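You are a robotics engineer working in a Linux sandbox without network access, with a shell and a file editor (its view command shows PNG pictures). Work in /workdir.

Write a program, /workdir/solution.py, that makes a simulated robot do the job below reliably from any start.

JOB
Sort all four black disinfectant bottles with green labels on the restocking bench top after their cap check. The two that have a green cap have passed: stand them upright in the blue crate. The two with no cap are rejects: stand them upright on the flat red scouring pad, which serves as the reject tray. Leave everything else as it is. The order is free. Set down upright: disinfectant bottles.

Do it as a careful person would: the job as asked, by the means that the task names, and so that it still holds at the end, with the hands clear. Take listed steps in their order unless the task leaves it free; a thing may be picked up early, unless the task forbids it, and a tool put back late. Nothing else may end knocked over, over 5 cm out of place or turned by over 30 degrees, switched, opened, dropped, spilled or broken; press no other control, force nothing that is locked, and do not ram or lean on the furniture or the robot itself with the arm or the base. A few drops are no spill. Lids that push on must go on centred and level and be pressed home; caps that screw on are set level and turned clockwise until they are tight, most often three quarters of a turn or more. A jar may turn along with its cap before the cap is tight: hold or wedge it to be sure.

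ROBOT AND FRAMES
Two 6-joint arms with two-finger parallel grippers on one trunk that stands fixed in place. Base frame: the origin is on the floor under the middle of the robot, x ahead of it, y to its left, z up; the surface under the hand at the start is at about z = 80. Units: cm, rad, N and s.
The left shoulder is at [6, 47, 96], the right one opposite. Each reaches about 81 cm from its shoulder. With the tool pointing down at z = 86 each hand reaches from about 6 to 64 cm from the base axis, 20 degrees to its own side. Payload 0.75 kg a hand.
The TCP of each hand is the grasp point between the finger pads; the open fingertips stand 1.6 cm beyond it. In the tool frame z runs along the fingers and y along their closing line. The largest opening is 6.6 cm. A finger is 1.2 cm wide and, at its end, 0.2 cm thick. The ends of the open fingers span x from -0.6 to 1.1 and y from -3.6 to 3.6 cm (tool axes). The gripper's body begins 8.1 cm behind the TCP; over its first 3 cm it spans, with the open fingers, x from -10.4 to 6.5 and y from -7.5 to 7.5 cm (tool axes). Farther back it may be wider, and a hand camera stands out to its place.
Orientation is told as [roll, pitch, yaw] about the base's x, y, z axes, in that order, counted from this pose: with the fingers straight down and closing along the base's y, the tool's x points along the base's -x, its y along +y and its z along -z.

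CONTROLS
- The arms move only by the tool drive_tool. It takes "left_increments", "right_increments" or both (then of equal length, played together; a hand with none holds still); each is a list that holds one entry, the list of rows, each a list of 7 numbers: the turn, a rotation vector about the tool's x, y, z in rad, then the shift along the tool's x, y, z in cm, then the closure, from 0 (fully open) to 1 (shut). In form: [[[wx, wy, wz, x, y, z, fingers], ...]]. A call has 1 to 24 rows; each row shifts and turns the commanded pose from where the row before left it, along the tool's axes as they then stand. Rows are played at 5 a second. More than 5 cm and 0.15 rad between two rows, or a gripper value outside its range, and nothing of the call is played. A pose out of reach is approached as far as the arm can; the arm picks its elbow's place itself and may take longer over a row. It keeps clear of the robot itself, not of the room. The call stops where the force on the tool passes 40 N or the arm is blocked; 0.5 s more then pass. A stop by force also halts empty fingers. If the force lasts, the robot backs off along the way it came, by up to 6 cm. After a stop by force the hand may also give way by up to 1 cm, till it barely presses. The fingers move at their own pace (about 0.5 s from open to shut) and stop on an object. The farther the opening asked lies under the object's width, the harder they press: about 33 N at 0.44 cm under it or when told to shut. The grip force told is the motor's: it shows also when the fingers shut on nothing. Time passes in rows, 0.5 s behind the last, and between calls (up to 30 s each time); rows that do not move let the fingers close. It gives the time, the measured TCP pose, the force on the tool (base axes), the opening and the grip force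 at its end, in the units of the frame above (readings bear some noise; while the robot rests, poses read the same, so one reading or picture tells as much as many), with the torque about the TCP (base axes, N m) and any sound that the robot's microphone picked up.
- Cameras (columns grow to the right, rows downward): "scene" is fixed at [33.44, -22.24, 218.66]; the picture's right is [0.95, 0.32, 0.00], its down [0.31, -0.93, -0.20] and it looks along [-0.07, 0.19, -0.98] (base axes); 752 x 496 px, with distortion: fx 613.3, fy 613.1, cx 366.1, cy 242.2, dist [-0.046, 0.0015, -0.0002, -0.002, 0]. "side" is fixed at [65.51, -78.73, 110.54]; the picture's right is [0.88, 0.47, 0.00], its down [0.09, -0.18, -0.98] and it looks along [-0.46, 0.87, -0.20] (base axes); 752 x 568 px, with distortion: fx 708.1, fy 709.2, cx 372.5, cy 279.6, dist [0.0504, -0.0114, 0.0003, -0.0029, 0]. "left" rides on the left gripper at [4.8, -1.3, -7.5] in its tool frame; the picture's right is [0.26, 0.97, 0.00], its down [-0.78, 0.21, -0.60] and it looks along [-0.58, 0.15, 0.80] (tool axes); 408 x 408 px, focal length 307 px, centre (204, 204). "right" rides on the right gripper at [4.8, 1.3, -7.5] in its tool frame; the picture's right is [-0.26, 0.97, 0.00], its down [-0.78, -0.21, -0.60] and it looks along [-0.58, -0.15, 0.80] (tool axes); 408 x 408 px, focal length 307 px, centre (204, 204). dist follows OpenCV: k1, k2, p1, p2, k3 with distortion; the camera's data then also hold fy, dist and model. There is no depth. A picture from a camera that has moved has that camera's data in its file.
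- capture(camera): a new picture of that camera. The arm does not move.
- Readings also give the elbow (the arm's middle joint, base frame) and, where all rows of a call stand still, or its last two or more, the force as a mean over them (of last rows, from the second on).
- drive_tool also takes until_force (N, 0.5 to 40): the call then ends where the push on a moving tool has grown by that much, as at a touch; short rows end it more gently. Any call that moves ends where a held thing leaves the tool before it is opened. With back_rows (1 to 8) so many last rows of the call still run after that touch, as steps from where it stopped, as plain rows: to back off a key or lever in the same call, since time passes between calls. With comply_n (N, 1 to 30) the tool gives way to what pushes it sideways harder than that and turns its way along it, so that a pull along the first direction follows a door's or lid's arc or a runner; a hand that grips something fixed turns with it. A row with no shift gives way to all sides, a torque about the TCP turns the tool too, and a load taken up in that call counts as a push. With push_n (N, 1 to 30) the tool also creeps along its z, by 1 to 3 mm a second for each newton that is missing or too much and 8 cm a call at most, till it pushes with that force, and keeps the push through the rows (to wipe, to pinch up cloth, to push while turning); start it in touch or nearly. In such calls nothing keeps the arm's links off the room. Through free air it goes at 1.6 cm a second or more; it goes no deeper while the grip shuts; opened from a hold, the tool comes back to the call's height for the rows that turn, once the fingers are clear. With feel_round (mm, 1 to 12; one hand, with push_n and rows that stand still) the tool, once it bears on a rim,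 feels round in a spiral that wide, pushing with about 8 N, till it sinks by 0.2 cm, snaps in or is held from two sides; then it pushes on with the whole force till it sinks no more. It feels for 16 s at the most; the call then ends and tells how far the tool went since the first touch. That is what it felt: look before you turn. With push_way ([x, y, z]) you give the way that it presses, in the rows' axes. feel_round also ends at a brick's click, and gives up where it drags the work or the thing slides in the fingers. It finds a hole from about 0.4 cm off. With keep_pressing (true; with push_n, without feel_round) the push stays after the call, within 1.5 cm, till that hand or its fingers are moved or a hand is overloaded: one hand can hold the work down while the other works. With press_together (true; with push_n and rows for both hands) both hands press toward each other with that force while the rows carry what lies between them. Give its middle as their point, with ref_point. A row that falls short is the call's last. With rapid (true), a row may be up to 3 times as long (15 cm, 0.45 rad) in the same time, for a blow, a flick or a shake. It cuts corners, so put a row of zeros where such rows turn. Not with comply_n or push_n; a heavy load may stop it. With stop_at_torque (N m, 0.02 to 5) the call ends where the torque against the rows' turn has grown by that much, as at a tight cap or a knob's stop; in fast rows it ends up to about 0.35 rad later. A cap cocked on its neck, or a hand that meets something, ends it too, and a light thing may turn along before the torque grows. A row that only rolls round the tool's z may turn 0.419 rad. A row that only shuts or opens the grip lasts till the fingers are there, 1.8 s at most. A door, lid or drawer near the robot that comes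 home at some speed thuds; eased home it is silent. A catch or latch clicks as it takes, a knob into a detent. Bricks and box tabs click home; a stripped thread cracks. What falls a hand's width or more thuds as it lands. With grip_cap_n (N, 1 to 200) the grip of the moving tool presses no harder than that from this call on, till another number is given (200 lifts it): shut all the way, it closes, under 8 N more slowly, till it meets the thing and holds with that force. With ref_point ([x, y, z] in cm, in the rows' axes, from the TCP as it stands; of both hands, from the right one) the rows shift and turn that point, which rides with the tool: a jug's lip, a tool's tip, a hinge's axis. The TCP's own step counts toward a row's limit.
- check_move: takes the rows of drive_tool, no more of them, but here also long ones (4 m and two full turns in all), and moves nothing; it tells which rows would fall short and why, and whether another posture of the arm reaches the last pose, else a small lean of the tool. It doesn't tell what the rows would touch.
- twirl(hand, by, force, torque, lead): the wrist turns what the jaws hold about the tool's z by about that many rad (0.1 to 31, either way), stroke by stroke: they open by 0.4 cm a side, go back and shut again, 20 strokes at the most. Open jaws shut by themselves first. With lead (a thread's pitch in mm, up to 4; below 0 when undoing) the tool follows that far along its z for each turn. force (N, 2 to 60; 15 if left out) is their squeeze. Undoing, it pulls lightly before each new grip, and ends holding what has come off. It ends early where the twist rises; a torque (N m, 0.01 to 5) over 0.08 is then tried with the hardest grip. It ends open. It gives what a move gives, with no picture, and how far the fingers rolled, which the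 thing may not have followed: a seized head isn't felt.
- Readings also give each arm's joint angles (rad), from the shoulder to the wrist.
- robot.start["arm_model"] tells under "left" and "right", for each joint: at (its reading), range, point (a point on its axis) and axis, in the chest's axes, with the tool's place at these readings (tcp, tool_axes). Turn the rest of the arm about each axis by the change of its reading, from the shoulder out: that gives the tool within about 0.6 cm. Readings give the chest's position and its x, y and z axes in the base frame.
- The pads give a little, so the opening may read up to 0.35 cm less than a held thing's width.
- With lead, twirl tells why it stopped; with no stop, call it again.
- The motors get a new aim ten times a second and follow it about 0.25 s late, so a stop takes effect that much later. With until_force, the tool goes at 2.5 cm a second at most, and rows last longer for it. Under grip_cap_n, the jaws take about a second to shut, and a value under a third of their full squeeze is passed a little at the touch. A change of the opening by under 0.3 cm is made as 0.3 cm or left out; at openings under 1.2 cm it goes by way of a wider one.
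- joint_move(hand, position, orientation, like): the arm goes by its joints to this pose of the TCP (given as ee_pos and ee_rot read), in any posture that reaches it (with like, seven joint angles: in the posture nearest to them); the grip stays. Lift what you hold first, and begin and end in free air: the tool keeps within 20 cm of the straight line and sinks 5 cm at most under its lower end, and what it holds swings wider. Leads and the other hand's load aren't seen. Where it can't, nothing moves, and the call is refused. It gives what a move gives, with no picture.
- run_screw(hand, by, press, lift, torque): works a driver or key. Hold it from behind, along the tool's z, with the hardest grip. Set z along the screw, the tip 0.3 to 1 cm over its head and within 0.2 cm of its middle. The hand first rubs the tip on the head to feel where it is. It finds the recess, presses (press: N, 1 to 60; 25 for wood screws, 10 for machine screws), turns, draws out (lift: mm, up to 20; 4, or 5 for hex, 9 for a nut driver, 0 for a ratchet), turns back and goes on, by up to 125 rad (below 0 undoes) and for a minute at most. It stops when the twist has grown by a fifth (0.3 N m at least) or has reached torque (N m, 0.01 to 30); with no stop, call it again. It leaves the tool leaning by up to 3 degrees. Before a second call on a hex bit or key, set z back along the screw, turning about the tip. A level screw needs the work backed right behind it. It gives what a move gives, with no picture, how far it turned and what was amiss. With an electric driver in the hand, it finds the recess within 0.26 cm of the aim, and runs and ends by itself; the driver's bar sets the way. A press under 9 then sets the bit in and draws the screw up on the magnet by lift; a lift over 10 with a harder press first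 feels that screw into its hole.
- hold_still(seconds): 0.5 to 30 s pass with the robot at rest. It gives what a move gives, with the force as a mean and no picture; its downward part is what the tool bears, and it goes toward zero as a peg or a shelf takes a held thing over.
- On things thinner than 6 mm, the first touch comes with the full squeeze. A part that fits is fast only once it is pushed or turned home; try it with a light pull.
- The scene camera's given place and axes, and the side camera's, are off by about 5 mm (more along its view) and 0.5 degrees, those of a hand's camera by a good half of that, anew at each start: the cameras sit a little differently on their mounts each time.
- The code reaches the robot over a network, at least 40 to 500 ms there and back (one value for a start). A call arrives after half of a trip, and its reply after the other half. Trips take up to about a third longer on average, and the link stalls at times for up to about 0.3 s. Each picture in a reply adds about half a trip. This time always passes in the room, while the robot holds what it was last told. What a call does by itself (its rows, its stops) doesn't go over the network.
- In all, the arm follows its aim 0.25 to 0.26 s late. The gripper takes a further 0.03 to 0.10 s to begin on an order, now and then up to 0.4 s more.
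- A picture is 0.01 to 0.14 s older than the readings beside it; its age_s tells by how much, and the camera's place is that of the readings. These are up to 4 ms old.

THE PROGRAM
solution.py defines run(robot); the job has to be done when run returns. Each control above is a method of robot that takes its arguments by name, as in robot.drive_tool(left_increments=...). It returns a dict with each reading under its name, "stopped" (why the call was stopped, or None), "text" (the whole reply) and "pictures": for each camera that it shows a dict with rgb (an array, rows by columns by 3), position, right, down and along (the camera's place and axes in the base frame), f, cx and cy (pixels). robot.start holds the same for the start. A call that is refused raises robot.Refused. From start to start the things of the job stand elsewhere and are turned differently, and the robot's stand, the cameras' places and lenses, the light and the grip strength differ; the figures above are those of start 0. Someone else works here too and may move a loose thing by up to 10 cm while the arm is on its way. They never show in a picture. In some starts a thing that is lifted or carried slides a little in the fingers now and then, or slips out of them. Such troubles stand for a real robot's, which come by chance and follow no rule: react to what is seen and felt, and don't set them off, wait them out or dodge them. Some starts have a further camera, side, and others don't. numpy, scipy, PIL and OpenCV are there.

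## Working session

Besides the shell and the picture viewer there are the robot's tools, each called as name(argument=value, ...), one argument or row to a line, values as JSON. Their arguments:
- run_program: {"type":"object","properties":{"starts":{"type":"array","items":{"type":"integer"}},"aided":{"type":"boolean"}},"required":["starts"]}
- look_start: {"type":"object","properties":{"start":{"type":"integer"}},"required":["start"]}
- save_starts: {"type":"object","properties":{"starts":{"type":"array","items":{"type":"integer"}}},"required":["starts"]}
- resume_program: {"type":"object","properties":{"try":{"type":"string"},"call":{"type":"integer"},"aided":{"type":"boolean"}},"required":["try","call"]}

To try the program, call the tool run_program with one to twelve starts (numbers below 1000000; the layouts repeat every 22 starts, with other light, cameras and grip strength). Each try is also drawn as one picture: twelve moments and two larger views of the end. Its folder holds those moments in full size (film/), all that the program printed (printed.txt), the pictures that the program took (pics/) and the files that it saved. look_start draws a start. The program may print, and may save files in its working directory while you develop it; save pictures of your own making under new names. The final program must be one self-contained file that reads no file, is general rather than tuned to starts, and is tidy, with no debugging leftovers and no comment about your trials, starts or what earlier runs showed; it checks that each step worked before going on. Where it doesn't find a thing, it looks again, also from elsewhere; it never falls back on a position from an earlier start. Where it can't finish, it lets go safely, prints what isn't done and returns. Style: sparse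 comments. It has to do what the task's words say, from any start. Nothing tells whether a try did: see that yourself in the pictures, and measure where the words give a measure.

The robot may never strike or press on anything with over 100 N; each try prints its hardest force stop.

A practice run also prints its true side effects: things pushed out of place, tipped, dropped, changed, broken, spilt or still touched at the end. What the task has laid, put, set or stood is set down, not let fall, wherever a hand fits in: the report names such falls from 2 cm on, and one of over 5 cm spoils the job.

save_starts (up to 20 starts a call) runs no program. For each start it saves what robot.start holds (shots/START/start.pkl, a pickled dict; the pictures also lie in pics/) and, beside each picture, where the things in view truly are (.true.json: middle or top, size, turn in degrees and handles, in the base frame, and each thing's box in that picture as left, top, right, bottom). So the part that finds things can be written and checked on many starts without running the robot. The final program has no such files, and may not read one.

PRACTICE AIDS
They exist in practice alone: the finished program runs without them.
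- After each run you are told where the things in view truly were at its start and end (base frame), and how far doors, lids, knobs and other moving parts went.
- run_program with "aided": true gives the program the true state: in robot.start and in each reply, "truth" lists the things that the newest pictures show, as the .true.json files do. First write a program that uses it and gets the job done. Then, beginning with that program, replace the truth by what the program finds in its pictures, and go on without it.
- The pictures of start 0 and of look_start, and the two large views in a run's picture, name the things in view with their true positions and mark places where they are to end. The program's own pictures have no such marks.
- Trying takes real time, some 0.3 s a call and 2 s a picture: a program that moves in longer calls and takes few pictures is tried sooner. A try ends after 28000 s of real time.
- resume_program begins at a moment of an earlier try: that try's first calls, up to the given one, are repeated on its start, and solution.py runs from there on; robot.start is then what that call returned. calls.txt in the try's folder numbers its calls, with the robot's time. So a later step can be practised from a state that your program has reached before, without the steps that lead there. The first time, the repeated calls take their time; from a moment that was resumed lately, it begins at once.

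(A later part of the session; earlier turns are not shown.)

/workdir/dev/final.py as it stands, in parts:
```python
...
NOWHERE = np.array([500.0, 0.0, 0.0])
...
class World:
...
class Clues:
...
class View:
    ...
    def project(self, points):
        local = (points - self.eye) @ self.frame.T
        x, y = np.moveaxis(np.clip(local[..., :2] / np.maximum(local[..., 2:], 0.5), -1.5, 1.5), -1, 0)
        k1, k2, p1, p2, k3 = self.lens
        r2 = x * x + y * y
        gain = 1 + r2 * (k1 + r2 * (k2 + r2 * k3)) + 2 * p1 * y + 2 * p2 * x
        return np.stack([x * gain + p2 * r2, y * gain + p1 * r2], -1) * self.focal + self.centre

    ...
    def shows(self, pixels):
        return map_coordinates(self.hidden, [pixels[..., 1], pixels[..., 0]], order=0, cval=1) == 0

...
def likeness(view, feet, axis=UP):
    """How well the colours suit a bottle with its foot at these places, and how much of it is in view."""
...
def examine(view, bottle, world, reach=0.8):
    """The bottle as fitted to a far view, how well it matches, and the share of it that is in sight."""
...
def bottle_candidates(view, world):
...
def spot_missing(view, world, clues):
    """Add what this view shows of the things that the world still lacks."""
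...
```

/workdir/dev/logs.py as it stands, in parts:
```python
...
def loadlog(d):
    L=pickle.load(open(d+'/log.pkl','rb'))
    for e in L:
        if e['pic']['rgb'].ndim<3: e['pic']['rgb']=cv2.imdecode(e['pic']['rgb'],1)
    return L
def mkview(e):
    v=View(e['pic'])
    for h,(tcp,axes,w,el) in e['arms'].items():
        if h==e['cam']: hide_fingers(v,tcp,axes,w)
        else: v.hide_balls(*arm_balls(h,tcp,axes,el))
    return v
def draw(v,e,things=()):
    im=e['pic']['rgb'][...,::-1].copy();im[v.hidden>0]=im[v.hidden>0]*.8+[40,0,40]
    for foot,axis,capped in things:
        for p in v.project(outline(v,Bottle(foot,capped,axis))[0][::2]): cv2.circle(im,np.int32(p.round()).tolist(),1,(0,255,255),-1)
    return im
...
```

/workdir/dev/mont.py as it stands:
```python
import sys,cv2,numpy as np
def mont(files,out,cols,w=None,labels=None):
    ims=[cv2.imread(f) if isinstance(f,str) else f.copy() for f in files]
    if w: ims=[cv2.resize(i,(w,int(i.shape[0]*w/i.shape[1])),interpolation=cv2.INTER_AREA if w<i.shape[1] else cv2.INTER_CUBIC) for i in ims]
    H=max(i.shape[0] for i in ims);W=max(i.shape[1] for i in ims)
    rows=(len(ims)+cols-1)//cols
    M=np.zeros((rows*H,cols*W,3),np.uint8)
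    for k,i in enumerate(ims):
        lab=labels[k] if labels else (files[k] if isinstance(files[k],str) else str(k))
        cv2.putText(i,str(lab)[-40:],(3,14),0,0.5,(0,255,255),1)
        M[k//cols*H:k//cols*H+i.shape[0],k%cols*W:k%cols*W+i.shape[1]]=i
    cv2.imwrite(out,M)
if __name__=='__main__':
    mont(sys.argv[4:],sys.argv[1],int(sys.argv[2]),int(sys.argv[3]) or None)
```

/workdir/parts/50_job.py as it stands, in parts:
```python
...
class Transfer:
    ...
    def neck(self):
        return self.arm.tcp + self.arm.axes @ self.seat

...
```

```bash
cd /workdir && cat parts/40_move.py parts/50_job.py
```

```text
# Motion

HOMES = np.array([[25, 47, 112, 0, 0.2], [17, 36, 108, 0, 0.1], [17, 57, 110, 0, 0.1], [13, 31, 110, 0, 0.1]])
VANTAGES = np.array([[24, 28, 118, 0, 0.1], [20, 14, 118, 0, 0.1], [27, 37, 118, 0, 0.1]])
FIRM, LOOSE = 200, 9


class Interrupted(Exception):
    """A step did not go as planned; the bench has to be looked at afresh."""


class Arm:
    def __init__(self, robot, hand):
        self.robot, self.hand, self.closure, self.squeeze = robot, hand, 0.0, FIRM
        mirror = [1, np.sign(SHOULDER[hand][1]), 1, 1, 1]
        self.homes, self.vantages = HOMES * mirror, VANTAGES * mirror
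        self.read(robot.start)
        self.trust_readings()

    def read(self, reply):
        self.tcp = np.array(reply[self.hand + "_ee_pos"])
        self.axes = Rotation.from_euler("xyz", reply[self.hand + "_ee_rot"]).as_matrix() @ TOOL_DOWN
        self.heading = np.arctan2(-self.axes[0, 1], self.axes[1, 1])
        self.width = reply[self.hand + "_width"]
        self.force = np.array(reply[self.hand + "_force"])
        self.elbow = np.array(reply[self.hand + "_elbow"])
        self.joints = reply[self.hand + "_joint angles"]

    def trust_readings(self):
        """Take the measured pose for the commanded one, which a stop leaves unknown."""
        lean = np.arctan2(-self.axes[2, 0], -self.axes[2, 2])
        self.pose = np.r_[self.tcp, swing_for(self.hand, self.tcp, self.heading), lean]
        self.command = self.tcp, self.axes
        self.exact = False

    def drive(self, poses):
        rows = []
        for pose in poses:
            place, axes = self.command
            self.pose, self.command = pose, (pose[:3], tool_axes(self.hand, pose))
            turn = Rotation.from_matrix(axes.T @ self.command[1]).as_rotvec()
            rows.append(np.r_[turn, axes.T @ (pose[:3] - place), self.closure].tolist())
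        try:
            reply = self.robot.drive_tool(**{self.hand + "_increments": [rows]}, grip_cap_n=self.squeeze)
            self.read(reply)
            trouble = reply["stopped"] or next((key for key in reply if "out of reach" in key), None)
        except self.robot.Refused as refusal:
            trouble = f"refused: {refusal}"
        if trouble:
            self.trust_readings()
            raise Interrupted(trouble)

    def follow(self, path, step=3.0):
        """Move through the poses, starting and ending each call gently."""
        path = np.array([self.pose] + list(path))
        heading = tool_axes(self.hand, path)[..., 1]
        change = np.diff(path, axis=0)
        turn = norm(np.diff(heading, axis=0)) + np.abs(change[:, 4])
        done = np.r_[0, np.cumsum(np.maximum(norm(change[:, :3]), 36 * turn) + 1e-6)] / step
        marks = np.linspace(0, done[-1], int(done[-1] / 18) + 2)
        for begin, end in zip(marks[:-1], marks[1:]):
            count = int(min(end - begin + 5, 3 * (end - begin) + 1))
            pace = np.minimum(np.minimum(np.arange(count) + 1, count - np.arange(count)), 4)
            at = begin + (end - begin) * np.cumsum(pace) / pace.sum()
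            self.drive(np.stack([np.interp(at, done, column) for column in path.T], -1))

    def nudge(self, by, step=1.5):
        self.follow([shifted(self.pose, by)], step)

    def settle(self, place, within=0.2):
        """Make up for the joints' give until the reading is at the place."""
        for gain in (0.85, 1.0, 1.0, 1.0):
            if norm(place - self.tcp) > within:
                self.nudge(gain * (place - self.tcp), 1.2)

    def fingers(self, closure, squeeze=FIRM):
        self.closure, self.squeeze = closure, squeeze
        self.drive([self.pose] * 2)

    def holds(self):
        return self.closure == 1 and self.width > 1.5

    def touch_down(self, place):
        """Lower the load until it bears, which should be with the TCP at this place. Gives the height above it."""
        for _ in range(3):
            if norm((place - self.tcp)[:2]) > 0.25:
                self.nudge((place - self.tcp) * [1, 1, 0])
        self.nudge(min(place[2] + 3 - self.tcp[2], -0.8) * UP)
        heights, free = [self.tcp[2]], self.force[2]
        while len(heights) < 30 and self.tcp[2] > place[2] - 2.5:
            above = self.tcp[2] - place[2]
            self.nudge((place - self.tcp) * [0.6, 0.6, 0] * (above > 1) - 0.4 * UP)
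            heights.append(self.tcp[2])
            if heights[-2] - heights[-1] > 0.3:
                free = self.force[2]
            stalled = len(heights) > 3 and heights[-3] - heights[-1] < 0.2
            if stalled and self.force[2] - free > (0 if above < 0.7 else 5 if above < 1.8 else 14):
                break
        return self.tcp[2] - place[2]

    def park(self):
        if self.exact and norm(self.pose - self.home) < 1e-6:
            return
        self.follow([overhead(self.pose), self.home])
        if not self.exact:
            angles = Rotation.from_matrix(self.command[1] @ TOOL_DOWN).as_euler("xyz")
            with suppress(self.robot.Refused):
                self.read(self.robot.joint_move(hand=self.hand, position=self.home[:3].tolist(),
                                                orientation=angles.tolist(), like=self.joints))
            self.exact = True

    def withdraw(self):
        """Back away from whatever is between the fingers and go home."""
        if self.holds():
            self.fingers(0.0)
        if self.pose[2] < TRAVEL_Z - 3:
            self.follow(way_out(self.hand, self.pose)[1:], 1.5)
        self.closure = 0.0
        self.park()


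# The job

class Lookout:
    """Keeps track of the bench as the scene camera sees it, and of where the hands find the same places."""

    def __init__(self, robot, arms):
        self.robot, self.arms = robot, arms
        self.seen = World([], NOWHERE, NOWHERE)
        self.places, self.offsets = np.zeros((2, 0, 2))
        self.clues, self.checked, self.vacated = Clues([], []), [], []
        self.sighted, self.failed_grips = None, ()
        self.mountings = {arm.hand: [] for arm in arms}
        for arm in arms:
            self.calibrate(arm, View(robot.start["pictures"][arm.hand]))

    def offset(self, place):
        def alike(a, b):
            return np.exp(-norm(a - b) / 150)

        mutual = alike(self.places[:, None], self.places) + 0.06 * np.eye(len(self.places))
        return np.r_[alike(self.places, place[:2]) @ np.linalg.solve(mutual, self.offsets), 0]

    def tie(self, seen, felt):
        self.places = np.vstack([self.places, seen[:2]])
        self.offsets = np.vstack([self.offsets, (felt - seen)[:2]])

    def as_seen(self, bottle):
        return replace(bottle, foot=bottle.foot - self.offset(bottle.foot))

    def counterpart(self, bottle):
        foot = self.as_seen(bottle).foot
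        close = [b for b in self.seen.bottles if norm((b.foot - foot)[:2]) < 4]
        return min(close, key=lambda b: norm(b.foot - foot), default=None)

    def world(self):
        pad, crate = (frame + self.offset(frame) for frame in (self.seen.pad, self.seen.crate))
        bottles = [replace(b, foot=b.foot + self.offset(b.foot)) for b in self.seen.bottles]
        return World(bottles, pad, crate, self.failed_grips)

    def calibrate(self, arm, view):
        if arm.width > 6.4:
            self.mountings[arm.hand].append(mounting_error(view, arm.tcp, arm.axes))
        view.eye += arm.axes @ np.median(self.mountings[arm.hand] or [np.zeros(3)], axis=0)

    def view(self, camera):
        view = View(self.robot.capture(camera=camera)["pictures"][camera])
        for arm in self.arms:
            if arm.hand == camera:
                self.calibrate(arm, view)
                hide_fingers(view, arm.tcp, arm.axes, arm.width)
            else:
                view.hide_balls(*arm_balls(arm.hand, arm.tcp, arm.axes, arm.elbow))
        return view

    def outlooks(self):
        yield self.view("scene")
        if "side" in self.robot.start["pictures"]:
            yield self.view("side")
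        for index, arm in product(range(len(VANTAGES)), self.arms):
            arm.follow([arm.vantages[index]])
            views = self.view("scene"), self.view(arm.hand)
            arm.park()
            yield from views

    def step_aside(self):
        """Send the arms to where they hide least from the scene camera; tells whether one had to move."""
        view, moved = View(self.robot.start["pictures"]["scene"]), False
        points = np.vstack([pad_box(self.seen.pad), box(self.seen.pad, PAD_HALF, PAD_TOP + GRIP_HEIGHT, -2)]
                           + [rings(BODY[1:3], b.foot, b.axis, 3) for b in self.seen.bottles])

        def hidden(hand, pose):
            view.hidden[:] = 0
            view.hide_balls(*arm_balls(hand, pose[:3], tool_axes(hand, pose), posture(hand, pose)[1]))
            return np.sum(~view.shows(view.project(points)))

        for arm in self.arms:
            best = min([arm.home, *arm.homes], key=lambda pose: hidden(arm.hand, pose))
            moved |= best is not arm.home
            arm.home = best
            arm.park()
        return moved

    def missing(self):
        wanted = {"the pad": self.seen.pad is NOWHERE, "the crate": self.seen.crate is NOWHERE,
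                  "a capped bottle": self.seen.lacks(True) > 0, "an open bottle": self.seen.lacks(False) > 0}
        return [name for name, lacking in wanted.items() if lacking]

    def survey(self):
        """Find everything afresh, with the arms out of the way."""
        self.clues.earlier = self.seen.bottles + ([self.as_seen(self.sighted)] if self.sighted else [])
        self.seen = World([], NOWHERE, NOWHERE)
        for view in self.outlooks():
            self.seen = spot_missing(view, self.seen, self.clues)
            if self.sighted and self.counterpart(self.sighted):
                self.tie(self.counterpart(self.sighted).foot, self.sighted.foot)
            self.sighted = None
            if not self.missing():
                break
        self.clues.mishap |= len(self.seen.bottles) < 4
        return self.world()

    def glance(self, at_hand):
        """Notice what has been moved, apart from the bottle at the hand."""
        view = self.view("scene")
        cover_bottle(view, view.hidden, self.as_seen(at_hand), 15)
        self.seen = spot_changes(view, self.seen)
        return self.world()


class Transfer:
    """One bottle's way from where it stands to where it is to stand."""

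    def __init__(self, lookout, arm, move):
        self.lookout, self.arm, self.move = lookout, arm, move
        self.capped, self.origin = move.bottle.capped, move.bottle.foot
        # The neck's place in the tool frame: mid-pad, with the fingertips just above the shoulder.
        self.seat = self.good_seat = np.array([-0.35, 0.0, 0.6 * np.cos(move.pick[4])])
        self.height_error = 0.0
        self.stance = move.bottle.axis
        self.axis, self.plumb_cant = UP, 0.0

    def sight(self, neck, reach, enough=0.42):
        view = self.lookout.view(self.arm.hand)
        bottle, support = sight_bottle(view, self.bottle_at(neck), reach)
        if support < enough or (cap_share(view, bottle.foot, bottle.axis) > 0.4) != self.capped:
            raise Interrupted("the hand camera does not show the bottle where it should be")
        self.axis = bottle.axis
        return bottle.neck

    def bottle_at(self, neck):
        return Bottle(neck - GRIP_HEIGHT * self.stance, self.capped, self.stance)

    def approach(self):
        """Bring the open fingers round the neck, guided by the hand camera."""
        arm, lookout = self.arm, self.lookout
        grip, near, far = way_out(arm.hand, self.move.pick)
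        seen = lookout.counterpart(self.move.bottle)
        lookout.seen = lookout.seen.without(seen)
        arm.follow([overhead(far), far])
        try:
            neck = self.sight(grip[:3], 3.5)
        except Interrupted:
            lookout.clues.false_necks.append(seen.neck)
            raise
        if grip_room(arm.hand, grip, lookout.glance(self.bottle_at(neck))) < 0.5:
            raise Interrupted("something has come into the hand's way")
        arm.settle(neck + (near - grip)[:3], 0.6)
        neck = self.sight(neck, 2.0)
        if not seen.lies and norm((neck - grip[:3])[:2]) > 1.5 and distance(seen.foot, lookout.checked) > 1:
            lookout.checked.append(seen.foot)
            lookout.sighted = self.bottle_at(neck)
            raise Interrupted("the two cameras disagree on the bottle's place")
        for _ in range(4):
            arm.settle(neck - arm.axes @ self.seat)
            neck = self.sight(neck, 1.5)
            if np.all(np.abs((neck - self.neck()) @ arm.axes) < [0.25, 0.4, 0.3]):
                break
        if not seen.lies:
            lookout.tie(seen.foot, neck)
            self.height_error, self.plumb_cant = neck[2] - grip[2], self.cant()
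            self.origin = np.r_[neck[:2], self.origin[2]]
            lookout.vacated.append(self.origin)

    def grip(self, squeeze):
        self.arm.fingers(1.0, squeeze)
        if not 2.0 < self.arm.width < 4.2:
            self.arm.fingers(0.0)
            raise Interrupted("the fingers did not close on a neck")

    def swing_up(self):
        """Raise a lying bottle by its neck, held so lightly that it turns between the fingers."""
        arm, lying = self.arm, Bottle(self.neck() - GRIP_HEIGHT * self.axis, self.capped, self.axis)
        arc = righting_arc(arm.hand, lying, arm.heading, arm.pose[4], self.lookout.world())
        self.grip(LOOSE)
        if not self.capped:
            print("Not done: an open bottle fell over, and what it spilt has not been wiped up.")
        arm.follow(shifted(arc[1:], arm.pose[:3] - self.neck()), 1.5)
        self.stance = self.axis = UP
        self.origin = self.move.put[:3] - GRIP_HEIGHT * UP

    def neck(self):
        return self.arm.tcp + self.arm.axes @ self.seat

    def cant(self):
        """The bottle's tilt toward one of the fingers."""
        return self.axis @ self.arm.axes[:, 1]

    def check_grip(self):
        if not self.arm.holds():
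            raise Interrupted("the bottle is not in the fingers")
        with suppress(Interrupted):
            self.seat = (self.sight(self.neck(), 0.7, 0.3) - self.arm.tcp) @ self.arm.axes

    def sits_well(self):
        return norm(self.seat - self.good_seat) < 1.0

    def goals(self, world):
        planned = self.move.put[:3] - GRIP_HEIGHT * UP
        on_bench = planned[2] < BENCH_Z + 0.5
        spots = bench_spots(world, self.origin) if on_bench else free_spots(self.capped, self.arm.hand, world)
        return sorted(spots, key=lambda spot: norm(spot - planned))

    def refuges(self, world):
        return sorted(bench_spots(world, self.origin), key=lambda spot: norm(spot - self.arm.tcp))[:12]

    def route(self, spots, world):
        """The way to the first of the spots that the present grip allows."""
        hand, angles = self.arm.hand, self.move.put[3:]
        start = np.r_[self.neck() - self.height_error * UP, angles]
        start[2] = max(start[2], floor_height(world, start) + GRIP_HEIGHT + LIFT)
        for spot in spots:
            put = np.r_[spot + GRIP_HEIGHT * UP, angles]
            path = grip_room(hand, put, world) > 0.5 and carry_path(hand, start, shifted(put, LIFT * UP), world)
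            if path:
                return path
        raise Interrupted("no free place can be reached with this grip")

    def carry_to(self, pose, step):
        """Bring the bottle's neck to the pose, allowing for the arm's sag and the bottle's seat in the fingers."""
        self.arm.follow([shifted(pose, self.arm.tcp - self.neck() + (self.height_error + SAG) * UP)], step)
        self.check_grip()
        low = pose[2] + self.height_error - self.neck()[2]
        if low > SAG and self.sits_well():
            self.arm.nudge((low - 0.5 * SAG) * UP)

    def lift(self):
        """Take the bottle up; tells whether it sits well in the fingers."""
        world = self.lookout.world()
        above = self.route(self.goals(world), world)[0]
        self.grip(FIRM)
        self.carry_to(above, 1.2)
        return self.sits_well()

    def stand(self, above):
        """Set the bottle down under this pose and let go of it."""
        swung = np.clip(0.8 * GRIP_HEIGHT * (self.cant() - self.plumb_cant), -2.5, 2.5) * self.arm.axes[:, 1]
        neck = above[:3] + swung * [1, 1, 0] + (self.height_error - LIFT) * UP
        if self.arm.touch_down(neck + self.arm.tcp - self.neck()) > 1.8:
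            self.check_grip()
            if self.neck()[2] - neck[2] > 1.8:
                raise Interrupted("the bottle met something on its way down")
        self.arm.fingers(0.0)
        self.lookout.sighted = self.bottle_at(self.sight(self.neck(), 2.0))

    def deliver(self, places):
        """Carry the bottle to one of the places, as they are on arrival, and stand it there."""
        for _ in range(4):
            world = self.lookout.glance(self.bottle_at(self.neck()))
            path = self.route(places(world), world)
            if norm((path[-1] - path[0])[:2]) < 1.2:
                return self.stand(path[-1])
            for pose in path[0 if path[0][2] + self.height_error - self.neck()[2] > 2 else 1:]:
                self.carry_to(pose, 2.0)
        raise Interrupted("the bottle's place keeps changing")

    def run(self):
        self.approach()
        if self.move.bottle.lies:
            self.swing_up()
        tries = [self.goals] * 2 if self.lift() else []
        for places in tries + [self.refuges] * 2:
            try:
                return self.deliver(places)
            except Interrupted as trouble:
                if not self.arm.holds():
                    raise
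                print("Still holding the bottle:", trouble)
        raise Interrupted("the bottle could not be brought to a free place")

    def set_down(self):
        drop = self.neck()[2] - GRIP_HEIGHT - floor_height(self.lookout.world(), self.neck())
        self.arm.touch_down(self.arm.tcp - (drop - self.height_error) * UP)

    def finish(self):
        """Leave the bottle at rest and the hand empty and at home, whatever has happened."""
        if self.arm.holds():
            with suppress(Interrupted):
                self.set_down()
        for _ in range(3):
            with suppress(Interrupted):
                return self.arm.withdraw()


class Shunt(Transfer):
    """A lying bottle's way out of a tight place."""

    def run(self):
        arm, bottle = self.arm, self.move.bottle
        far = way_out(arm.hand, self.move.pick)[2]
        arm.follow([overhead(far), far])
        for reach, height in ((3.5, 7.0), (2.0, 4.5), (1.0, 3.0), (1.0, 0.6)):
            bottle, support = sight_bottle(self.lookout.view(arm.hand), bottle, reach)
            if support < 0.4:
                raise Interrupted("the hand camera does not show the bottle where it should be")
            arm.settle(bottle.waist + height * UP)
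        arm.fingers(1.0)
        if arm.width < 4.8:
            raise Interrupted("the fingers did not close on the bottle's waist")
        change = self.move.put - self.move.pick
        goal, raised = arm.tcp + change[:3], shifted(arm.pose, 2.5 * UP)
        arm.follow([raised, raised + change], 1.0)
        arm.touch_down(goal)

    def set_down(self):
        self.arm.fingers(0.0)


def run(robot):
    arms = {hand: Arm(robot, hand) for hand in SHOULDER}
    lookout = Lookout(robot, list(arms.values()))
    margin, waiting, idle = BASE_R, [], 0
    for rounds_left in range(24, -1, -1):
        try:
            for arm in arms.values():
                arm.park()
            world = lookout.survey()
            if lookout.step_aside():
                world = lookout.survey()
        except Interrupted as trouble:
            print("Could not look over the bench:", trouble)
            continue
        waiting = unsorted(world, margin)
        if not waiting and not lookout.missing():
            print("The capped bottles stand in the crate and the open ones on the pad.")
            break
        standing = [b for b in waiting if not b.lies]
        move = rounds_left and (righting_move(world, lookout.vacated) or shunting_move(world, lookout.vacated)
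                                or next_move(world, standing) or relay_move(world, standing))
        if not move or outside(world.pad, PAD_HALF, move.bottle.foot) < -2:
            margin = max(margin - 0.25, 2.0)
        if not move:
            idle += 1
            if idle == 3:
                break
            continue
        transfer = (Shunt if move.by_waist else Transfer)(lookout, arms[move.hand], move)
        try:
            transfer.run()
        except Interrupted as trouble:
            print("Looking again:", trouble)
            lookout.clues.mishap = True
            lookout.failed_grips += (move.pick,)
        finally:
            transfer.finish()
    for bottle in waiting:
        kind, place = ("capped", "in the crate") if bottle.capped else ("open", "on the pad")
        print(f"Not done: the {kind} bottle at {bottle.foot[:2].round(1)} is not {place}.")
    for name in lookout.missing():
        print(f"Not done: could not find {name}.")
```

```bash
cd /workdir && ls runs/026_start144 runs/026_start144/pics | head -90; cat dev/logs.py; cat dev/log.py
```

```text
runs/026_start144:
calls.txt
film
film.png
log.pkl
pics
printed.txt
solution.py
trace.txt

runs/026_start144/pics:
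000_left.json
000_left.png
000_right.json
000_right.png
000_scene.json
000_scene.png
000_side.json
000_side.png
007_scene.json
007_scene.png
010_right.json
010_right.png
011_scene.json
011_scene.png
014_right.json
014_right.png
018_right.json
018_right.png
022_right.json
022_right.png
024_scene.json
024_scene.png
026_right.json
026_right.png
028_scene.json
028_scene.png
049_right.json
049_right.png
053_scene.json
053_scene.png
056_right.json
056_right.png
057_scene.json
057_scene.png
061_right.json
061_right.png
064_right.json
064_right.png
068_scene.json
068_scene.png
071_left.json
071_left.png
072_scene.json
072_scene.png
075_left.json
075_left.png
079_left.json
079_left.png
083_left.json
083_left.png
084_scene.json
084_scene.png
086_left.json
086_left.png
089_left.json
089_left.png
091_left.json
091_left.png
093_left.json
093_left.png
096_scene.json
096_scene.png
113_left.json
113_left.png
116_scene.json
116_scene.png
118_right.json
118_right.png
119_scene.json
119_scene.png
122_right.json
122_right.png
126_right.json
126_right.png
129_scene.json
129_scene.png
131_left.json
131_left.png
132_scene.json
import sys,time,pickle,glob;sys.path.insert(0,'dev')
from mont import mont
exec(''.join(open(f).read() for f in sorted(glob.glob('parts/*.py'))))
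np.set_printoptions(precision=2,suppress=True)
def loadlog(d):
    L=pickle.load(open(d+'/log.pkl','rb'))
    for e in L:
        if e['pic']['rgb'].ndim<3: e['pic']['rgb']=cv2.imdecode(e['pic']['rgb'],1)
    return L
def mkview(e):
    v=View(e['pic'])
    for h,(tcp,axes,w,el) in e['arms'].items():
        if h==e['cam']: hide_fingers(v,tcp,axes,w)
        else: v.hide_balls(*arm_balls(h,tcp,axes,el))
    return v
def draw(v,e,things=()):
    im=e['pic']['rgb'][...,::-1].copy();im[v.hidden>0]=im[v.hidden>0]*.8+[40,0,40]
    for foot,axis,capped in things:
        for p in v.project(outline(v,Bottle(foot,capped,axis))[0][::2]): cv2.circle(im,np.int32(p.round()).tolist(),1,(0,255,255),-1)
    return im
if __name__=='__main__':
    L=loadlog(sys.argv[1]);I=[int(i) for i in sys.argv[2:]]
    mont([draw(mkview(L[i]),L[i]) for i in I],'dev/m1.png',min(4,len(I)),450,I)


import pickle as _pk, time as _time
_LOG=[];_TXT=[]
np.set_printoptions(precision=2,suppress=True)
def _say(*a): _TXT.append(' '.join(str(x) for x in a))
def _w(w): return ' '.join(f"{'C' if b.capped else 'o'}{b.foot.round(1)}{'LIES'+str(round(np.degrees(np.arctan2(b.axis[1],b.axis[0])))) if b.lies else ''}" for b in w.bottles)+f' pad{w.pad} crate{w.crate}'
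def _wrap(cls,name,after):
    f=getattr(cls,name)
    def g(self,*a,**k):
        try: r=f(self,*a,**k)
        except Interrupted as e:
            _say('  !!',name,e);raise
        after(self,r,*a);return r
    setattr(cls,name,g)
_wrap(Lookout,'survey',lambda s,r:_say('survey',_w(s.seen),'local',[to_local(r.pad,b.foot) for b in r.bottles if b.foot[2]==PAD_TOP or abs(b.foot[2]-PAD_TOP)<.1]))
_wrap(Lookout,'glance',lambda s,r,*a:_say('  glance',_w(s.seen)))
_wrap(Lookout,'tie',lambda s,r,a,b:_say('  tie',a,(b-a)[:2]))
_wrap(Transfer,'sight',lambda s,r,*a:_say('  sight',len(_LOG)-1,r,'moved',r-a[0],'tool',(r-s.arm.tcp)@s.arm.axes,'axis',np.degrees(s.axis[:2]).round(1),'w',s.arm.width))
_wrap(Transfer,'__init__',lambda s,r,l,a,m:_say('move',m.hand,m.pick,m.put))
_wrap(Transfer,'carry_to',lambda s,r,p,st:_say('  carried',p[:3],'neck',s.neck(),'F',s.arm.force))
_wrap(Arm,'touch_down',lambda s,r,p:_say('  down',s.tcp-p,'F',s.force))
_sb=sight_bottle
def sight_bottle(*a):
    r=_sb(*a)
    if r[1]<.5: _say('  weak',len(_LOG)-1,round(r[1],2))
    return r
_run=run
class _R:
    def __init__(s,r):
        s.r=r;s.start=r.start
        if 'left' not in r.start['pictures']:
            s.start=dict(r.hold_still(seconds=4));s.start['pictures']={c:r.capture(camera=c)['pictures'][c] for c in ('scene','left','right')}
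    def __getattr__(s,k): return getattr(s.r,k)
    def capture(s,camera):
        r=s.r.capture(camera=camera);p=dict(r['pictures'][camera]);p['rgb']=cv2.imencode('.png',p['rgb'])[1]
        _LOG.append(dict(cam=camera,pic=p,truth=r.get('truth')));return r
_wrap(Lookout,'view',lambda s,r,c:_LOG[-1].update(arms={a.hand:(a.tcp,a.axes,a.width,a.elbow) for a in s.arms}))
def run(robot):
    try: _run(_R(robot))
    finally:
        open('trace.txt','w').write('\n'.join(_TXT)+'\n');_pk.dump(_LOG,open('log.pkl','wb'))
_wrap(Arm,'fingers',lambda s,r,c,*a:c==1 and s.width>4.2 and _say('  wide',s.tcp,s.width,s.force))
```

View /workdir/runs/026_start144/pics/053_scene.png

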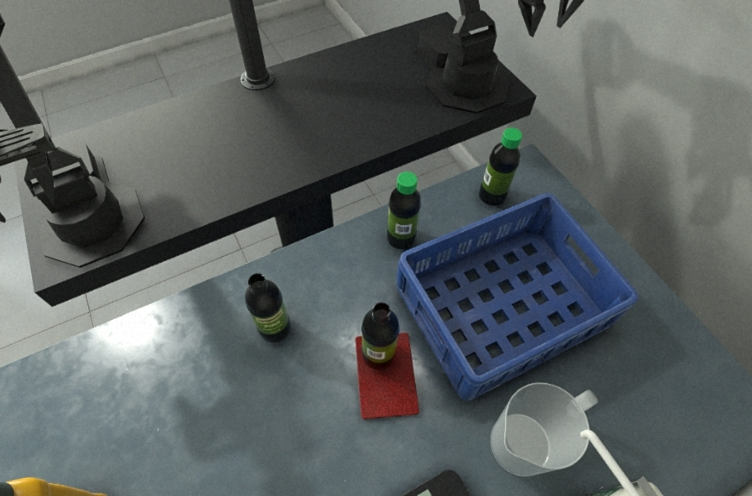

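```bash
cd /workdir && cat > dev/t9.py <<'EOF'
import sys;sys.path.insert(0,'dev')
from logs import *
L=loadlog('runs/026_start144')
for i,e in enumerate(L):
    if e['cam']!='scene' or i not in (0,10,15): continue
    v=mkview(e)
    w=spot_missing(v,World([],NOWHERE,NOWHERE),Clues([],[]))
    print(i,[(b.capped,b.foot) for b in w.bottles])
    w0=replace(w,bottles=[])
    for b in bottle_candidates(v,w0):
        b2,s,seen=examine(v,b,w0)
        m,_=likeness(v,b2.foot[None])
        print('   ',b.capped,b2.foot,round(s,2),'match',m,'seen',round(seen,2),'neck',v.shows(v.project(b2.neck[None])))
    if i==0: cv2.imwrite('dev/m1.png',cv2.resize(draw(v,e,[(b.foot,b.axis,b.capped) for b in w.bottles]),None,fx=1.5,fy=1.5))
EOF
python3 dev/t9.py
```

```text
0 [(True, array([38.11, 32.44, 80.  ])), (True, array([38.45,  9.02, 80.  ])), (False, array([40.63, -6.18, 80.  ])), (False, array([ 83.76, -10.78,  80.  ]))]
    True [38.1  32.45 80.  ] 0.81 match [0.92] seen 1.0 neck [ True]
    True [38.45  9.02 80.  ] 0.76 match [0.88] seen 1.0 neck [ True]
    False [ 45.24 -21.6   80.  ] 0.63 match [0.87] seen 1.0 neck [ True]
    False [40.62 -6.17 80.  ] 0.65 match [0.89] seen 1.0 neck [ True]
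    True [38.13 32.41 80.  ] 0.81 match [0.92] seen 1.0 neck [ True]
    False [29.42 -4.07 80.  ] 0.08 match [0.48] seen 1.0 neck [ True]
    False [32.72 -6.57 80.  ] 0.07 match [0.43] seen 1.0 neck [ True]
    False [35.16 11.37 80.  ] 0.03 match [0.54] seen 1.0 neck [ True]
    False [34.93 36.27 80.  ] 0.01 match [0.5] seen 1.0 neck [ True]
    False [ 26.81 -10.12  80.  ] 0.09 match [0.49] seen 1.0 neck [ True]
    False [28.09 15.48 80.  ] 0.05 match [0.51] seen 1.0 neck [ True]
    False [28.26 42.7  80.  ] 0.07 match [0.47] seen 1.0 neck [ True]
    False [31.79 40.07 80.  ] 0.12 match [0.39] seen 1.0 neck [ True]
    False [ 83.68 -10.79  80.  ] 0.61 match [0.92] seen 0.44 neck [ True]
    False [ 32.69 -11.21  80.  ] 0.06 match [0.46] seen 1.0 neck [ True]
    False [37.22 -7.   80.  ] 0.09 match [0.54] seen 1.0 neck [ True]
10 [(True, array([38.08, 32.45, 80.  ])), (True, array([38.44,  9.02, 80.  ])), (False, array([ 45.24, -21.59,  80.  ])), (False, array([ 83.78, -10.77,  80.  ]))]
    True [38.08 32.45 80.  ] 0.82 match [0.93] seen 1.0 neck [ True]
    True [38.44  9.02 80.  ] 0.79 match [0.91] seen 1.0 neck [ True]
    False [ 45.24 -21.59  80.  ] 0.64 match [0.88] seen 1.0 neck [ True]
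    False [58.94 -7.1  80.9 ] 0.46 match [0.7] seen 1.0 neck [ True]
    True [38.09 32.44 80.  ] 0.82 match [0.93] seen 1.0 neck [ True]
    False [35.2  11.36 80.  ] 0.03 match [0.53] seen 1.0 neck [ True]
    False [34.88 36.28 80.  ] 0.0 match [0.52] seen 1.0 neck [ True]
    False [ 26.76 -10.1   80.  ] 0.09 match [0.49] seen 1.0 neck [ True]
    False [27.85 15.77 80.  ] 0.04 match [0.47] seen 1.0 neck [ True]
    False [26.76 -4.63 80.  ] 0.08 match [0.48] seen 1.0 neck [ True]
    False [28.65 42.32 80.  ] 0.06 match [0.48] seen 1.0 neck [ True]
    False [29.32 39.1  80.  ] 0.03 match [0.41] seen 1.0 neck [ True]
    False [ 83.41 -10.89  80.  ] 0.48 match [0.81] seen 0.44 neck [ True]
    False [33.88 -9.82 80.  ] 0.0 match [0.47] seen 1.0 neck [ True]
    False [32.67 -6.58 80.  ] 0.06 match [0.45] seen 1.0 neck [ True]
    False [77.83 20.89 80.  ] 0.07 match [0.44] seen 1.0 neck [ True]
15 [(True, array([38.1 , 32.44, 80.  ])), (True, array([38.49,  9.01, 80.  ])), (False, array([ 83.85, -10.73,  80.  ])), (False, array([ 45.17, -21.57,  80.  ]))]
    True [38.1  32.44 80.  ] 0.81 match [0.92] seen 1.0 neck [ True]
    True [38.49  9.01 80.  ] 0.76 match [0.88] seen 1.0 neck [ True]
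    False [ 45.17 -21.57  80.  ] 0.63 match [0.87] seen 1.0 neck [ True]
    False [58.94 -7.09 80.9 ] 0.45 match [0.68] seen 1.0 neck [ True]
    True [38.14 32.38 80.  ] 0.81 match [0.92] seen 1.0 neck [ True]
    False [35.08 11.37 80.  ] 0.03 match [0.53] seen 1.0 neck [ True]
    False [34.9  36.29 80.  ] 0.0 match [0.5] seen 1.0 neck [ True]
    False [ 26.77 -10.12  80.  ] 0.09 match [0.49] seen 1.0 neck [ True]
    False [28.15 15.11 80.  ] 0.04 match [0.51] seen 1.0 neck [ True]
    False [26.79 -4.66 80.  ] 0.08 match [0.48] seen 1.0 neck [ True]
    False [28.18 42.71 80.  ] 0.07 match [0.48] seen 1.0 neck [ True]
    False [31.79 40.05 80.  ] 0.12 match [0.4] seen 1.0 neck [ True]
    False [ 83.48 -10.88  80.  ] 0.53 match [0.86] seen 0.44 neck [ True]
    False [ 32.69 -11.26  80.  ] 0.06 match [0.45] seen 1.0 neck [ True]
    False [32.67 -6.55 80.  ] 0.06 match [0.45] seen 1.0 neck [ True]
    False [30.2  -8.72 80.  ] 0.01 match [0.45] seen 1.0 neck [ True]
```

View /workdir/dev/m1.png

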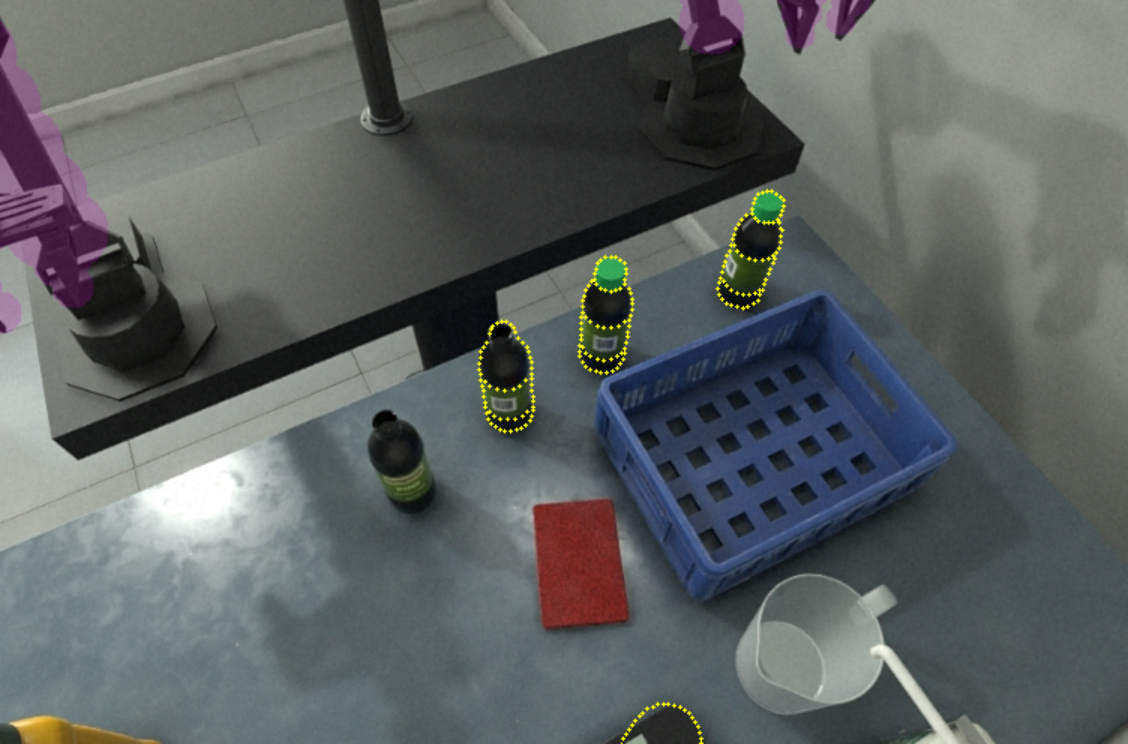

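```bash
cd /workdir && cat dev/seetest.py dev/regress.py dev/summ.py dev/ed.py; ls shots | tr '\n' ' '; nproc
```

```text
import sys,time,pickle,glob;sys.path.insert(0,'dev')
from common import truth,load
from mont import mont
from multiprocessing import Pool
exec(open('parts/10_head.py').read()+open('parts/20_see.py').read()+open('parts/30_plan.py').read())
np.set_printoptions(precision=2,suppress=True);cv2.setNumThreads(1)
def cases():
    for f in sorted(glob.glob('runs/005*/log.pkl')):
        s=int(f.split('start')[1].split('/')[0]);log=pickle.load(open(f,'rb'))
        L=[e for e in log if e['tag']=='survey']
        for k,e in enumerate(L):
            mates=[x for x in L[max(k-1,0):k+2] if all(np.all(x['arms'][h][0]==e['arms'][h][0]) for h in SHOULDER)]
            TT=sum([x['truth'] for x in mates],[])
            B={tuple(t['centre'][:2]) for t in TT if t['name']=='pine disinfectant bottle'}
            yield f'{s}.{k}',e,np.array(list(B))
    for s in range(40):
        d=load(s);T=truth(s)
        for c in ('scene','side'):
            if c in d['pictures']:
                arms={h:(np.array(d[h+'_ee_pos']),Rotation.from_euler('xyz',d[h+'_ee_rot']).as_matrix()@TOOL_DOWN) for h in SHOULDER}
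                yield f's{s}',dict(pic=d['pictures'][c],cam=c,arms=arms),np.array([b for b,_ in T['bottles']])
def crop(v,e,b,lab):
    c=v.project(b.foot+9*UP);k=150/(26*v.pixels_per_cm(b.foot+9*UP))
    M=np.array([[k,0,75-k*c[0]],[0,k,75-k*c[1]]]);im=cv2.warpAffine(e['pic']['rgb'][...,::-1].copy(),M,(150,150),flags=cv2.INTER_CUBIC)
    h=cv2.warpAffine(v.hidden,M,(150,150));im[h>0]=im[h>0]*.8+[40,0,40]
    for p in v.project(outline(v,b)[0][::3]): cv2.circle(im,np.int32((M@np.r_[p,1]).round()).tolist(),0,(0,255,255),-1)
    return im,lab
def one(case):
    name,e,B=case;v=View(e['pic']);out=[]
    if unit(v.eye-[45,0,80])[2]<0.45: return out
    for h in SHOULDER:
        tcp,axes=e['arms'][h][:2];c,r=arm_balls(h,tcp,axes,posture(h,np.r_[tcp,0,np.arccos(-axes[2,2])])[1]);v.hide_balls(c,r)
    w=spot_missing(v,World([],NOWHERE,NOWHERE),Clues([],[],len(sys.argv)>1));hit=set()
    if w.pad is NOWHERE or w.crate is NOWHERE: print(name,e['cam'],'no box',w.pad,w.crate)
    F=[(b,examine(v,b,w)[1]) for b in w.bottles]
    for b,sc in F:
        i=norm(B-b.foot[:2]).argmin();ok=norm(B[i]-b.foot[:2])<2.5 and not b.lies
        if ok: hit.add(i)
        out.append(('good' if ok else 'bad',sc,*crop(v,e,b,f'{name}{e["cam"][1]} {sc:.2f}')))
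    for i in set(range(len(B)))-hit:
        b=Bottle(np.r_[B[i],floor_height(w,B[i])],False)
        if likeness(v,b.foot[None])[1][0]>.6: out.append(('good',0,*crop(v,e,b,f'{name}{e["cam"][1]} miss')))
    return out
if __name__=='__main__':
    t=time.time();R=sum(Pool(2).map(one,list(cases())),[])
    G=sorted([r for r in R if r[0]=='good'],key=lambda r:r[1]);Bd=sorted([r for r in R if r[0]=='bad'],key=lambda r:-r[1])
    print(len(G),np.percentile([g[1] for g in G],[1,3,5,10,25,50]),len(Bd),np.array([b[1] for b in Bd[:20]]),time.time()-t)
    S=G[:24]+Bd[:24];mont([r[2] for r in S],'dev/m1.png',12,None,[r[3] for r in S])
import sys,re;sys.path.insert(0,'dev')
from logs import *
from multiprocessing import Pool
cv2.setNumThreads(1)
num=lambda s:np.array([float(x) for x in s.replace(',',' ').split()])
def one(d):
    L=loadlog(d);T=open(d+'/trace.txt').read().split('\n');o=[d]
    if 'p' in sys.argv[2]:
        P=[];hints=[]
        for i,e in enumerate(L):
            if e['cam']=='scene' and all(a[0][0]<26 and a[0][2]>106 and abs(a[0][1])>30 for a in e['arms'].values()):
                w=spot_missing(mkview(e),World([],NOWHERE,NOWHERE),Clues(hints,[],'m' in sys.argv[2]));hints=w.bottles;P.append(np.r_[w.pad,w.crate,len(w.bottles)+10*sum(b.lies for b in w.bottles)])
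        P=np.array(P);D=P-P[0];D[:,[2,5]]=np.degrees((D[:,[2,5]]+np.pi/2)%np.pi-np.pi/2)
        o.append(f'n{len(P)} dev {np.abs(D[:,:6]).max(0)} nb {P[:,6].astype(int)}')
    if 'h' in sys.argv[2]:
        S=[]
        for l in T:
            if l.startswith('move'): capped=abs(num(re.findall(r'\[([^]]*)\]',l)[1])[2]-98.9)<.05
            if l.startswith('  sight'):
                i=int(l.split()[1]);a=[num(x) for x in re.findall(r'\[([^]]*)\]',l)]
                if i%2: continue
                v=mkview(L[i]);b,s=sight_bottle(v,Bottle(a[0]-GRIP_HEIGHT*UP,capped),1.5);n=b.neck;c=cap_share(v,n-GRIP_HEIGHT*UP)
                S.append((s,c if capped else 1,0 if capped else c,norm(n-a[0])))
        S=np.array(S);o.append(f'hand n{len(S)} sup {S[:,0].min():.2f} {np.median(S[:,0]):.2f} cap {S[:,1].min():.2f} open {S[:,2].max():.2f} d {np.median(S[:,3]):.2f} {S[:,3].max():.2f}')
    return ' '.join(o)
if __name__=='__main__':
    for r in Pool(2).imap(one,sorted(glob.glob(sys.argv[1]))): print(r,flush=True)
import sys,glob,re,numpy as np
np.set_printoptions(precision=1,suppress=True)
num=lambda s:np.array([float(x) for x in s.replace(',',' ').split()])
for d in sorted(glob.glob(sys.argv[1])):
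    T=open(d+'/trace.txt').read().split('\n');o=[];last=None;pg=None
    for l in T:
        if l.startswith('move'): o.append('| '+l[5]+str(round(np.degrees(num(re.findall(r'\[([^]]*)\]',l)[0])[4]))));first=True
        if l.startswith('  sight'):
            last=num(re.search(r'tool \[([^]]*)\]',l).group(1))[[0,2]],float(l.split()[-1])
        if l.startswith('  carried') and first: o.append(f'{last[0][0]:.1f},{last[0][1]:.1f} w{last[1]:.1f}');first=False;s0=last[0]
        if l.startswith('  down'):
            if np.abs(last[0]-s0).max()>.4: o.append(f'SLID{last[0]}')
            o.append('d%.1f'%num(re.findall(r'\[([^]]*)\]',l)[0])[2])
        if l.startswith('  !!'): o.append('!'+re.sub(r'stopped in row \d+ \(\w+ hand\):','',l[5:])[:36])
        if l.startswith('  weak'): o.append('wk'+l.split()[-1])
        if l.startswith('  glance') and len(re.findall(r'[oC]\[',l))>3: o.append('EXTRA')
        if l.startswith('survey'): loc=l.split('local')[1].replace('array','')
    print(d[14:],*o,re.sub(r'[ ()]','',loc))
def edit(p,pairs):
    s=open(p).read()
    for a,b in pairs:
        assert s.count(a)==1,(p,a,s.count(a))
        s=s.replace(a,b)
    open(p,'w').write(s)
0 1 10 11 12 13 14 15 16 17 18 19 2 20 21 22 23 24 25 26 27 28 29 3 30 31 32 33 34 35 36 37 38 39 4 5 6 7 8 9 2
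```

save_starts(
  starts=[2000,2001,2002,2003,2004,2005,2006,2007,2008,2009,2010,2011,2012,2013,2014,2015,2016,2017,2018,2019],
)

```text
shots/2000: start.pkl, pics/000_scene.true.json, pics/000_right.true.json, pics/000_left.true.json, pics/000_side.true.json
shots/2001: start.pkl, pics/000_scene.true.json, pics/000_right.true.json, pics/000_left.true.json, pics/000_side.true.json
shots/2002: start.pkl, pics/000_scene.true.json, pics/000_right.true.json, pics/000_left.true.json, pics/000_side.true.json
shots/2003: start.pkl, pics/000_scene.true.json, pics/000_right.true.json, pics/000_left.true.json, pics/000_side.true.json
shots/2004: start.pkl, pics/000_scene.true.json, pics/000_right.true.json, pics/000_left.true.json, pics/000_side.true.json
shots/2005: start.pkl, pics/000_scene.true.json, pics/000_right.true.json, pics/000_left.true.json, pics/000_side.true.json
shots/2006: start.pkl, pics/000_scene.true.json, pics/000_right.true.json, pics/000_left.true.json, pics/000_side.true.json
shots/2007: start.pkl, pics/000_scene.true.json, pics/000_right.true.json, pics/000_left.true.json, pics/000_side.true.json
shots/2008: start.pkl, pics/000_scene.true.json, pics/000_right.true.json, pics/000_left.true.json, pics/000_side.true.json
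shots/2009: start.pkl, pics/000_scene.true.json, pics/000_right.true.json, pics/000_left.true.json, pics/000_side.true.json
shots/2010: start.pkl, pics/000_scene.true.json, pics/000_right.true.json, pics/000_left.true.json, pics/000_side.true.json
shots/2011: start.pkl, pics/000_scene.true.json, pics/000_right.true.json, pics/000_left.true.json, pics/000_side.true.json
shots/2012: start.pkl, pics/000_scene.true.json, pics/000_right.true.json, pics/000_left.true.json, pics/000_side.true.json
shots/2013: start.pkl, pics/000_scene.true.json, pics/000_right.true.json, pics/000_left.true.json, pics/000_side.true.json
shots/2014: start.pkl, pics/000_scene.true.json, pics/000_right.true.json, pics/000_left.true.json
shots/2015: start.pkl, pics/000_scene.true.json, pics/000_right.true.json, pics/000_left.true.json, pics/000_side.true.json
shots/2016: start.pkl, pics/000_scene.true.json, pics/000_right.true.json, pics/000_left.true.json, pics/000_side.true.json
shots/2017: start.pkl, pics/000_scene.true.json, pics/000_right.true.json, pics/000_left.true.json, pics/000_side.true.json
shots/2018: start.pkl, pics/000_scene.true.json, pics/000_right.true.json, pics/000_left.true.json, pics/000_side.true.json
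shots/2019: start.pkl, pics/000_scene.true.json, pics/000_right.true.json, pics/000_left.true.json, pics/000_side.true.json
```

```bash
cd /workdir && cat dev/common.py dev/mont.py
```

```text
import pickle,json,glob,numpy as np,cv2
def load(s):
    d=pickle.load(open(f'/workdir/shots/{s}/start.pkl','rb'))
    return d
def truth(s):
    T={}
    for f in glob.glob(f'/workdir/shots/{s%22}/pics/*.true.json'):
        for t in json.load(open(f))['things']:
            T[(t['name'],tuple(t.get('centre',t.get('top'))))]=t
    caps=[np.array(k[1][:2]) for k in T if k[0]=='pine disinfectant cap']
    B=[(np.array(k[1][:2]),any(np.linalg.norm(c-k[1][:2])<1 for c in caps)) for k in T if k[0]=='pine disinfectant bottle']
    pad=[(*t['centre'][:2],np.radians(t['yaw'])) for k,t in T.items() if k[0]=='scouring pad'][0]
    crate=[(*t['top'][:2],np.radians(t['yaw'])) for k,t in T.items() if k[0]=='crate'][0]
    return dict(bottles=B,pad=np.array(pad),crate=np.array(crate))
def proj(c,P):
    d=np.asarray(P,float)-c['position']
    z=d@c['along'];x=d@c['right']/z;y=d@c['down']/z
    if 'dist' in c:
        k1,k2,p1,p2,k3=c['dist'];r2=x*x+y*y;g=1+r2*(k1+r2*(k2+r2*k3))
        x,y=x*g+2*p1*x*y+p2*(r2+2*x*x),y*g+p1*(r2+2*y*y)+2*p2*x*y
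    return np.stack([c['f']*x+c['cx'],c.get('fy',c['f'])*y+c['cy']],-1)
import sys,cv2,numpy as np
def mont(files,out,cols,w=None,labels=None):
    ims=[cv2.imread(f) if isinstance(f,str) else f.copy() for f in files]
    if w: ims=[cv2.resize(i,(w,int(i.shape[0]*w/i.shape[1])),interpolation=cv2.INTER_AREA if w<i.shape[1] else cv2.INTER_CUBIC) for i in ims]
    H=max(i.shape[0] for i in ims);W=max(i.shape[1] for i in ims)
    rows=(len(ims)+cols-1)//cols
    M=np.zeros((rows*H,cols*W,3),np.uint8)
    for k,i in enumerate(ims):
        lab=labels[k] if labels else (files[k] if isinstance(files[k],str) else str(k))
        cv2.putText(i,str(lab)[-40:],(3,14),0,0.5,(0,255,255),1)
        M[k//cols*H:k//cols*H+i.shape[0],k%cols*W:k%cols*W+i.shape[1]]=i
    cv2.imwrite(out,M)
if __name__=='__main__':
    mont(sys.argv[4:],sys.argv[1],int(sys.argv[2]),int(sys.argv[3]) or None)
```

save_starts(
  starts=[2020,2021,2022,2023,2024,2025,2026,2027,2028,2029,2030,2031,2032,2033,2034,2035,2036,2037,2038,2039],
)

```text
shots/2020: start.pkl, pics/000_scene.true.json, pics/000_right.true.json, pics/000_left.true.json, pics/000_side.true.json
shots/2021: start.pkl, pics/000_scene.true.json, pics/000_right.true.json, pics/000_left.true.json, pics/000_side.true.json
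shots/2022: start.pkl, pics/000_scene.true.json, pics/000_right.true.json, pics/000_left.true.json, pics/000_side.true.json
shots/2023: start.pkl, pics/000_scene.true.json, pics/000_right.true.json, pics/000_left.true.json, pics/000_side.true.json
shots/2024: start.pkl, pics/000_scene.true.json, pics/000_right.true.json, pics/000_left.true.json, pics/000_side.true.json
shots/2025: start.pkl, pics/000_scene.true.json, pics/000_right.true.json, pics/000_left.true.json, pics/000_side.true.json
shots/2026: start.pkl, pics/000_scene.true.json, pics/000_right.true.json, pics/000_left.true.json, pics/000_side.true.json
shots/2027: start.pkl, pics/000_scene.true.json, pics/000_right.true.json, pics/000_left.true.json, pics/000_side.true.json
shots/2028: start.pkl, pics/000_scene.true.json, pics/000_right.true.json, pics/000_left.true.json, pics/000_side.true.json
shots/2029: start.pkl, pics/000_scene.true.json, pics/000_right.true.json, pics/000_left.true.json, pics/000_side.true.json
shots/2030: start.pkl, pics/000_scene.true.json, pics/000_right.true.json, pics/000_left.true.json, pics/000_side.true.json
shots/2031: start.pkl, pics/000_scene.true.json, pics/000_right.true.json, pics/000_left.true.json, pics/000_side.true.json
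shots/2032: start.pkl, pics/000_scene.true.json, pics/000_right.true.json, pics/000_left.true.json, pics/000_side.true.json
shots/2033: start.pkl, pics/000_scene.true.json, pics/000_right.true.json, pics/000_left.true.json, pics/000_side.true.json
shots/2034: start.pkl, pics/000_scene.true.json, pics/000_right.true.json, pics/000_left.true.json, pics/000_side.true.json
shots/2035: start.pkl, pics/000_scene.true.json, pics/000_right.true.json, pics/000_left.true.json, pics/000_side.true.json
shots/2036: start.pkl, pics/000_scene.true.json, pics/000_right.true.json, pics/000_left.true.json, pics/000_side.true.json
shots/2037: start.pkl, pics/000_scene.true.json, pics/000_right.true.json, pics/000_left.true.json, pics/000_side.true.json
shots/2038: start.pkl, pics/000_scene.true.json, pics/000_right.true.json, pics/000_left.true.json, pics/000_side.true.json
shots/2039: start.pkl, pics/000_scene.true.json, pics/000_right.true.json, pics/000_left.true.json, pics/000_side.true.json
```

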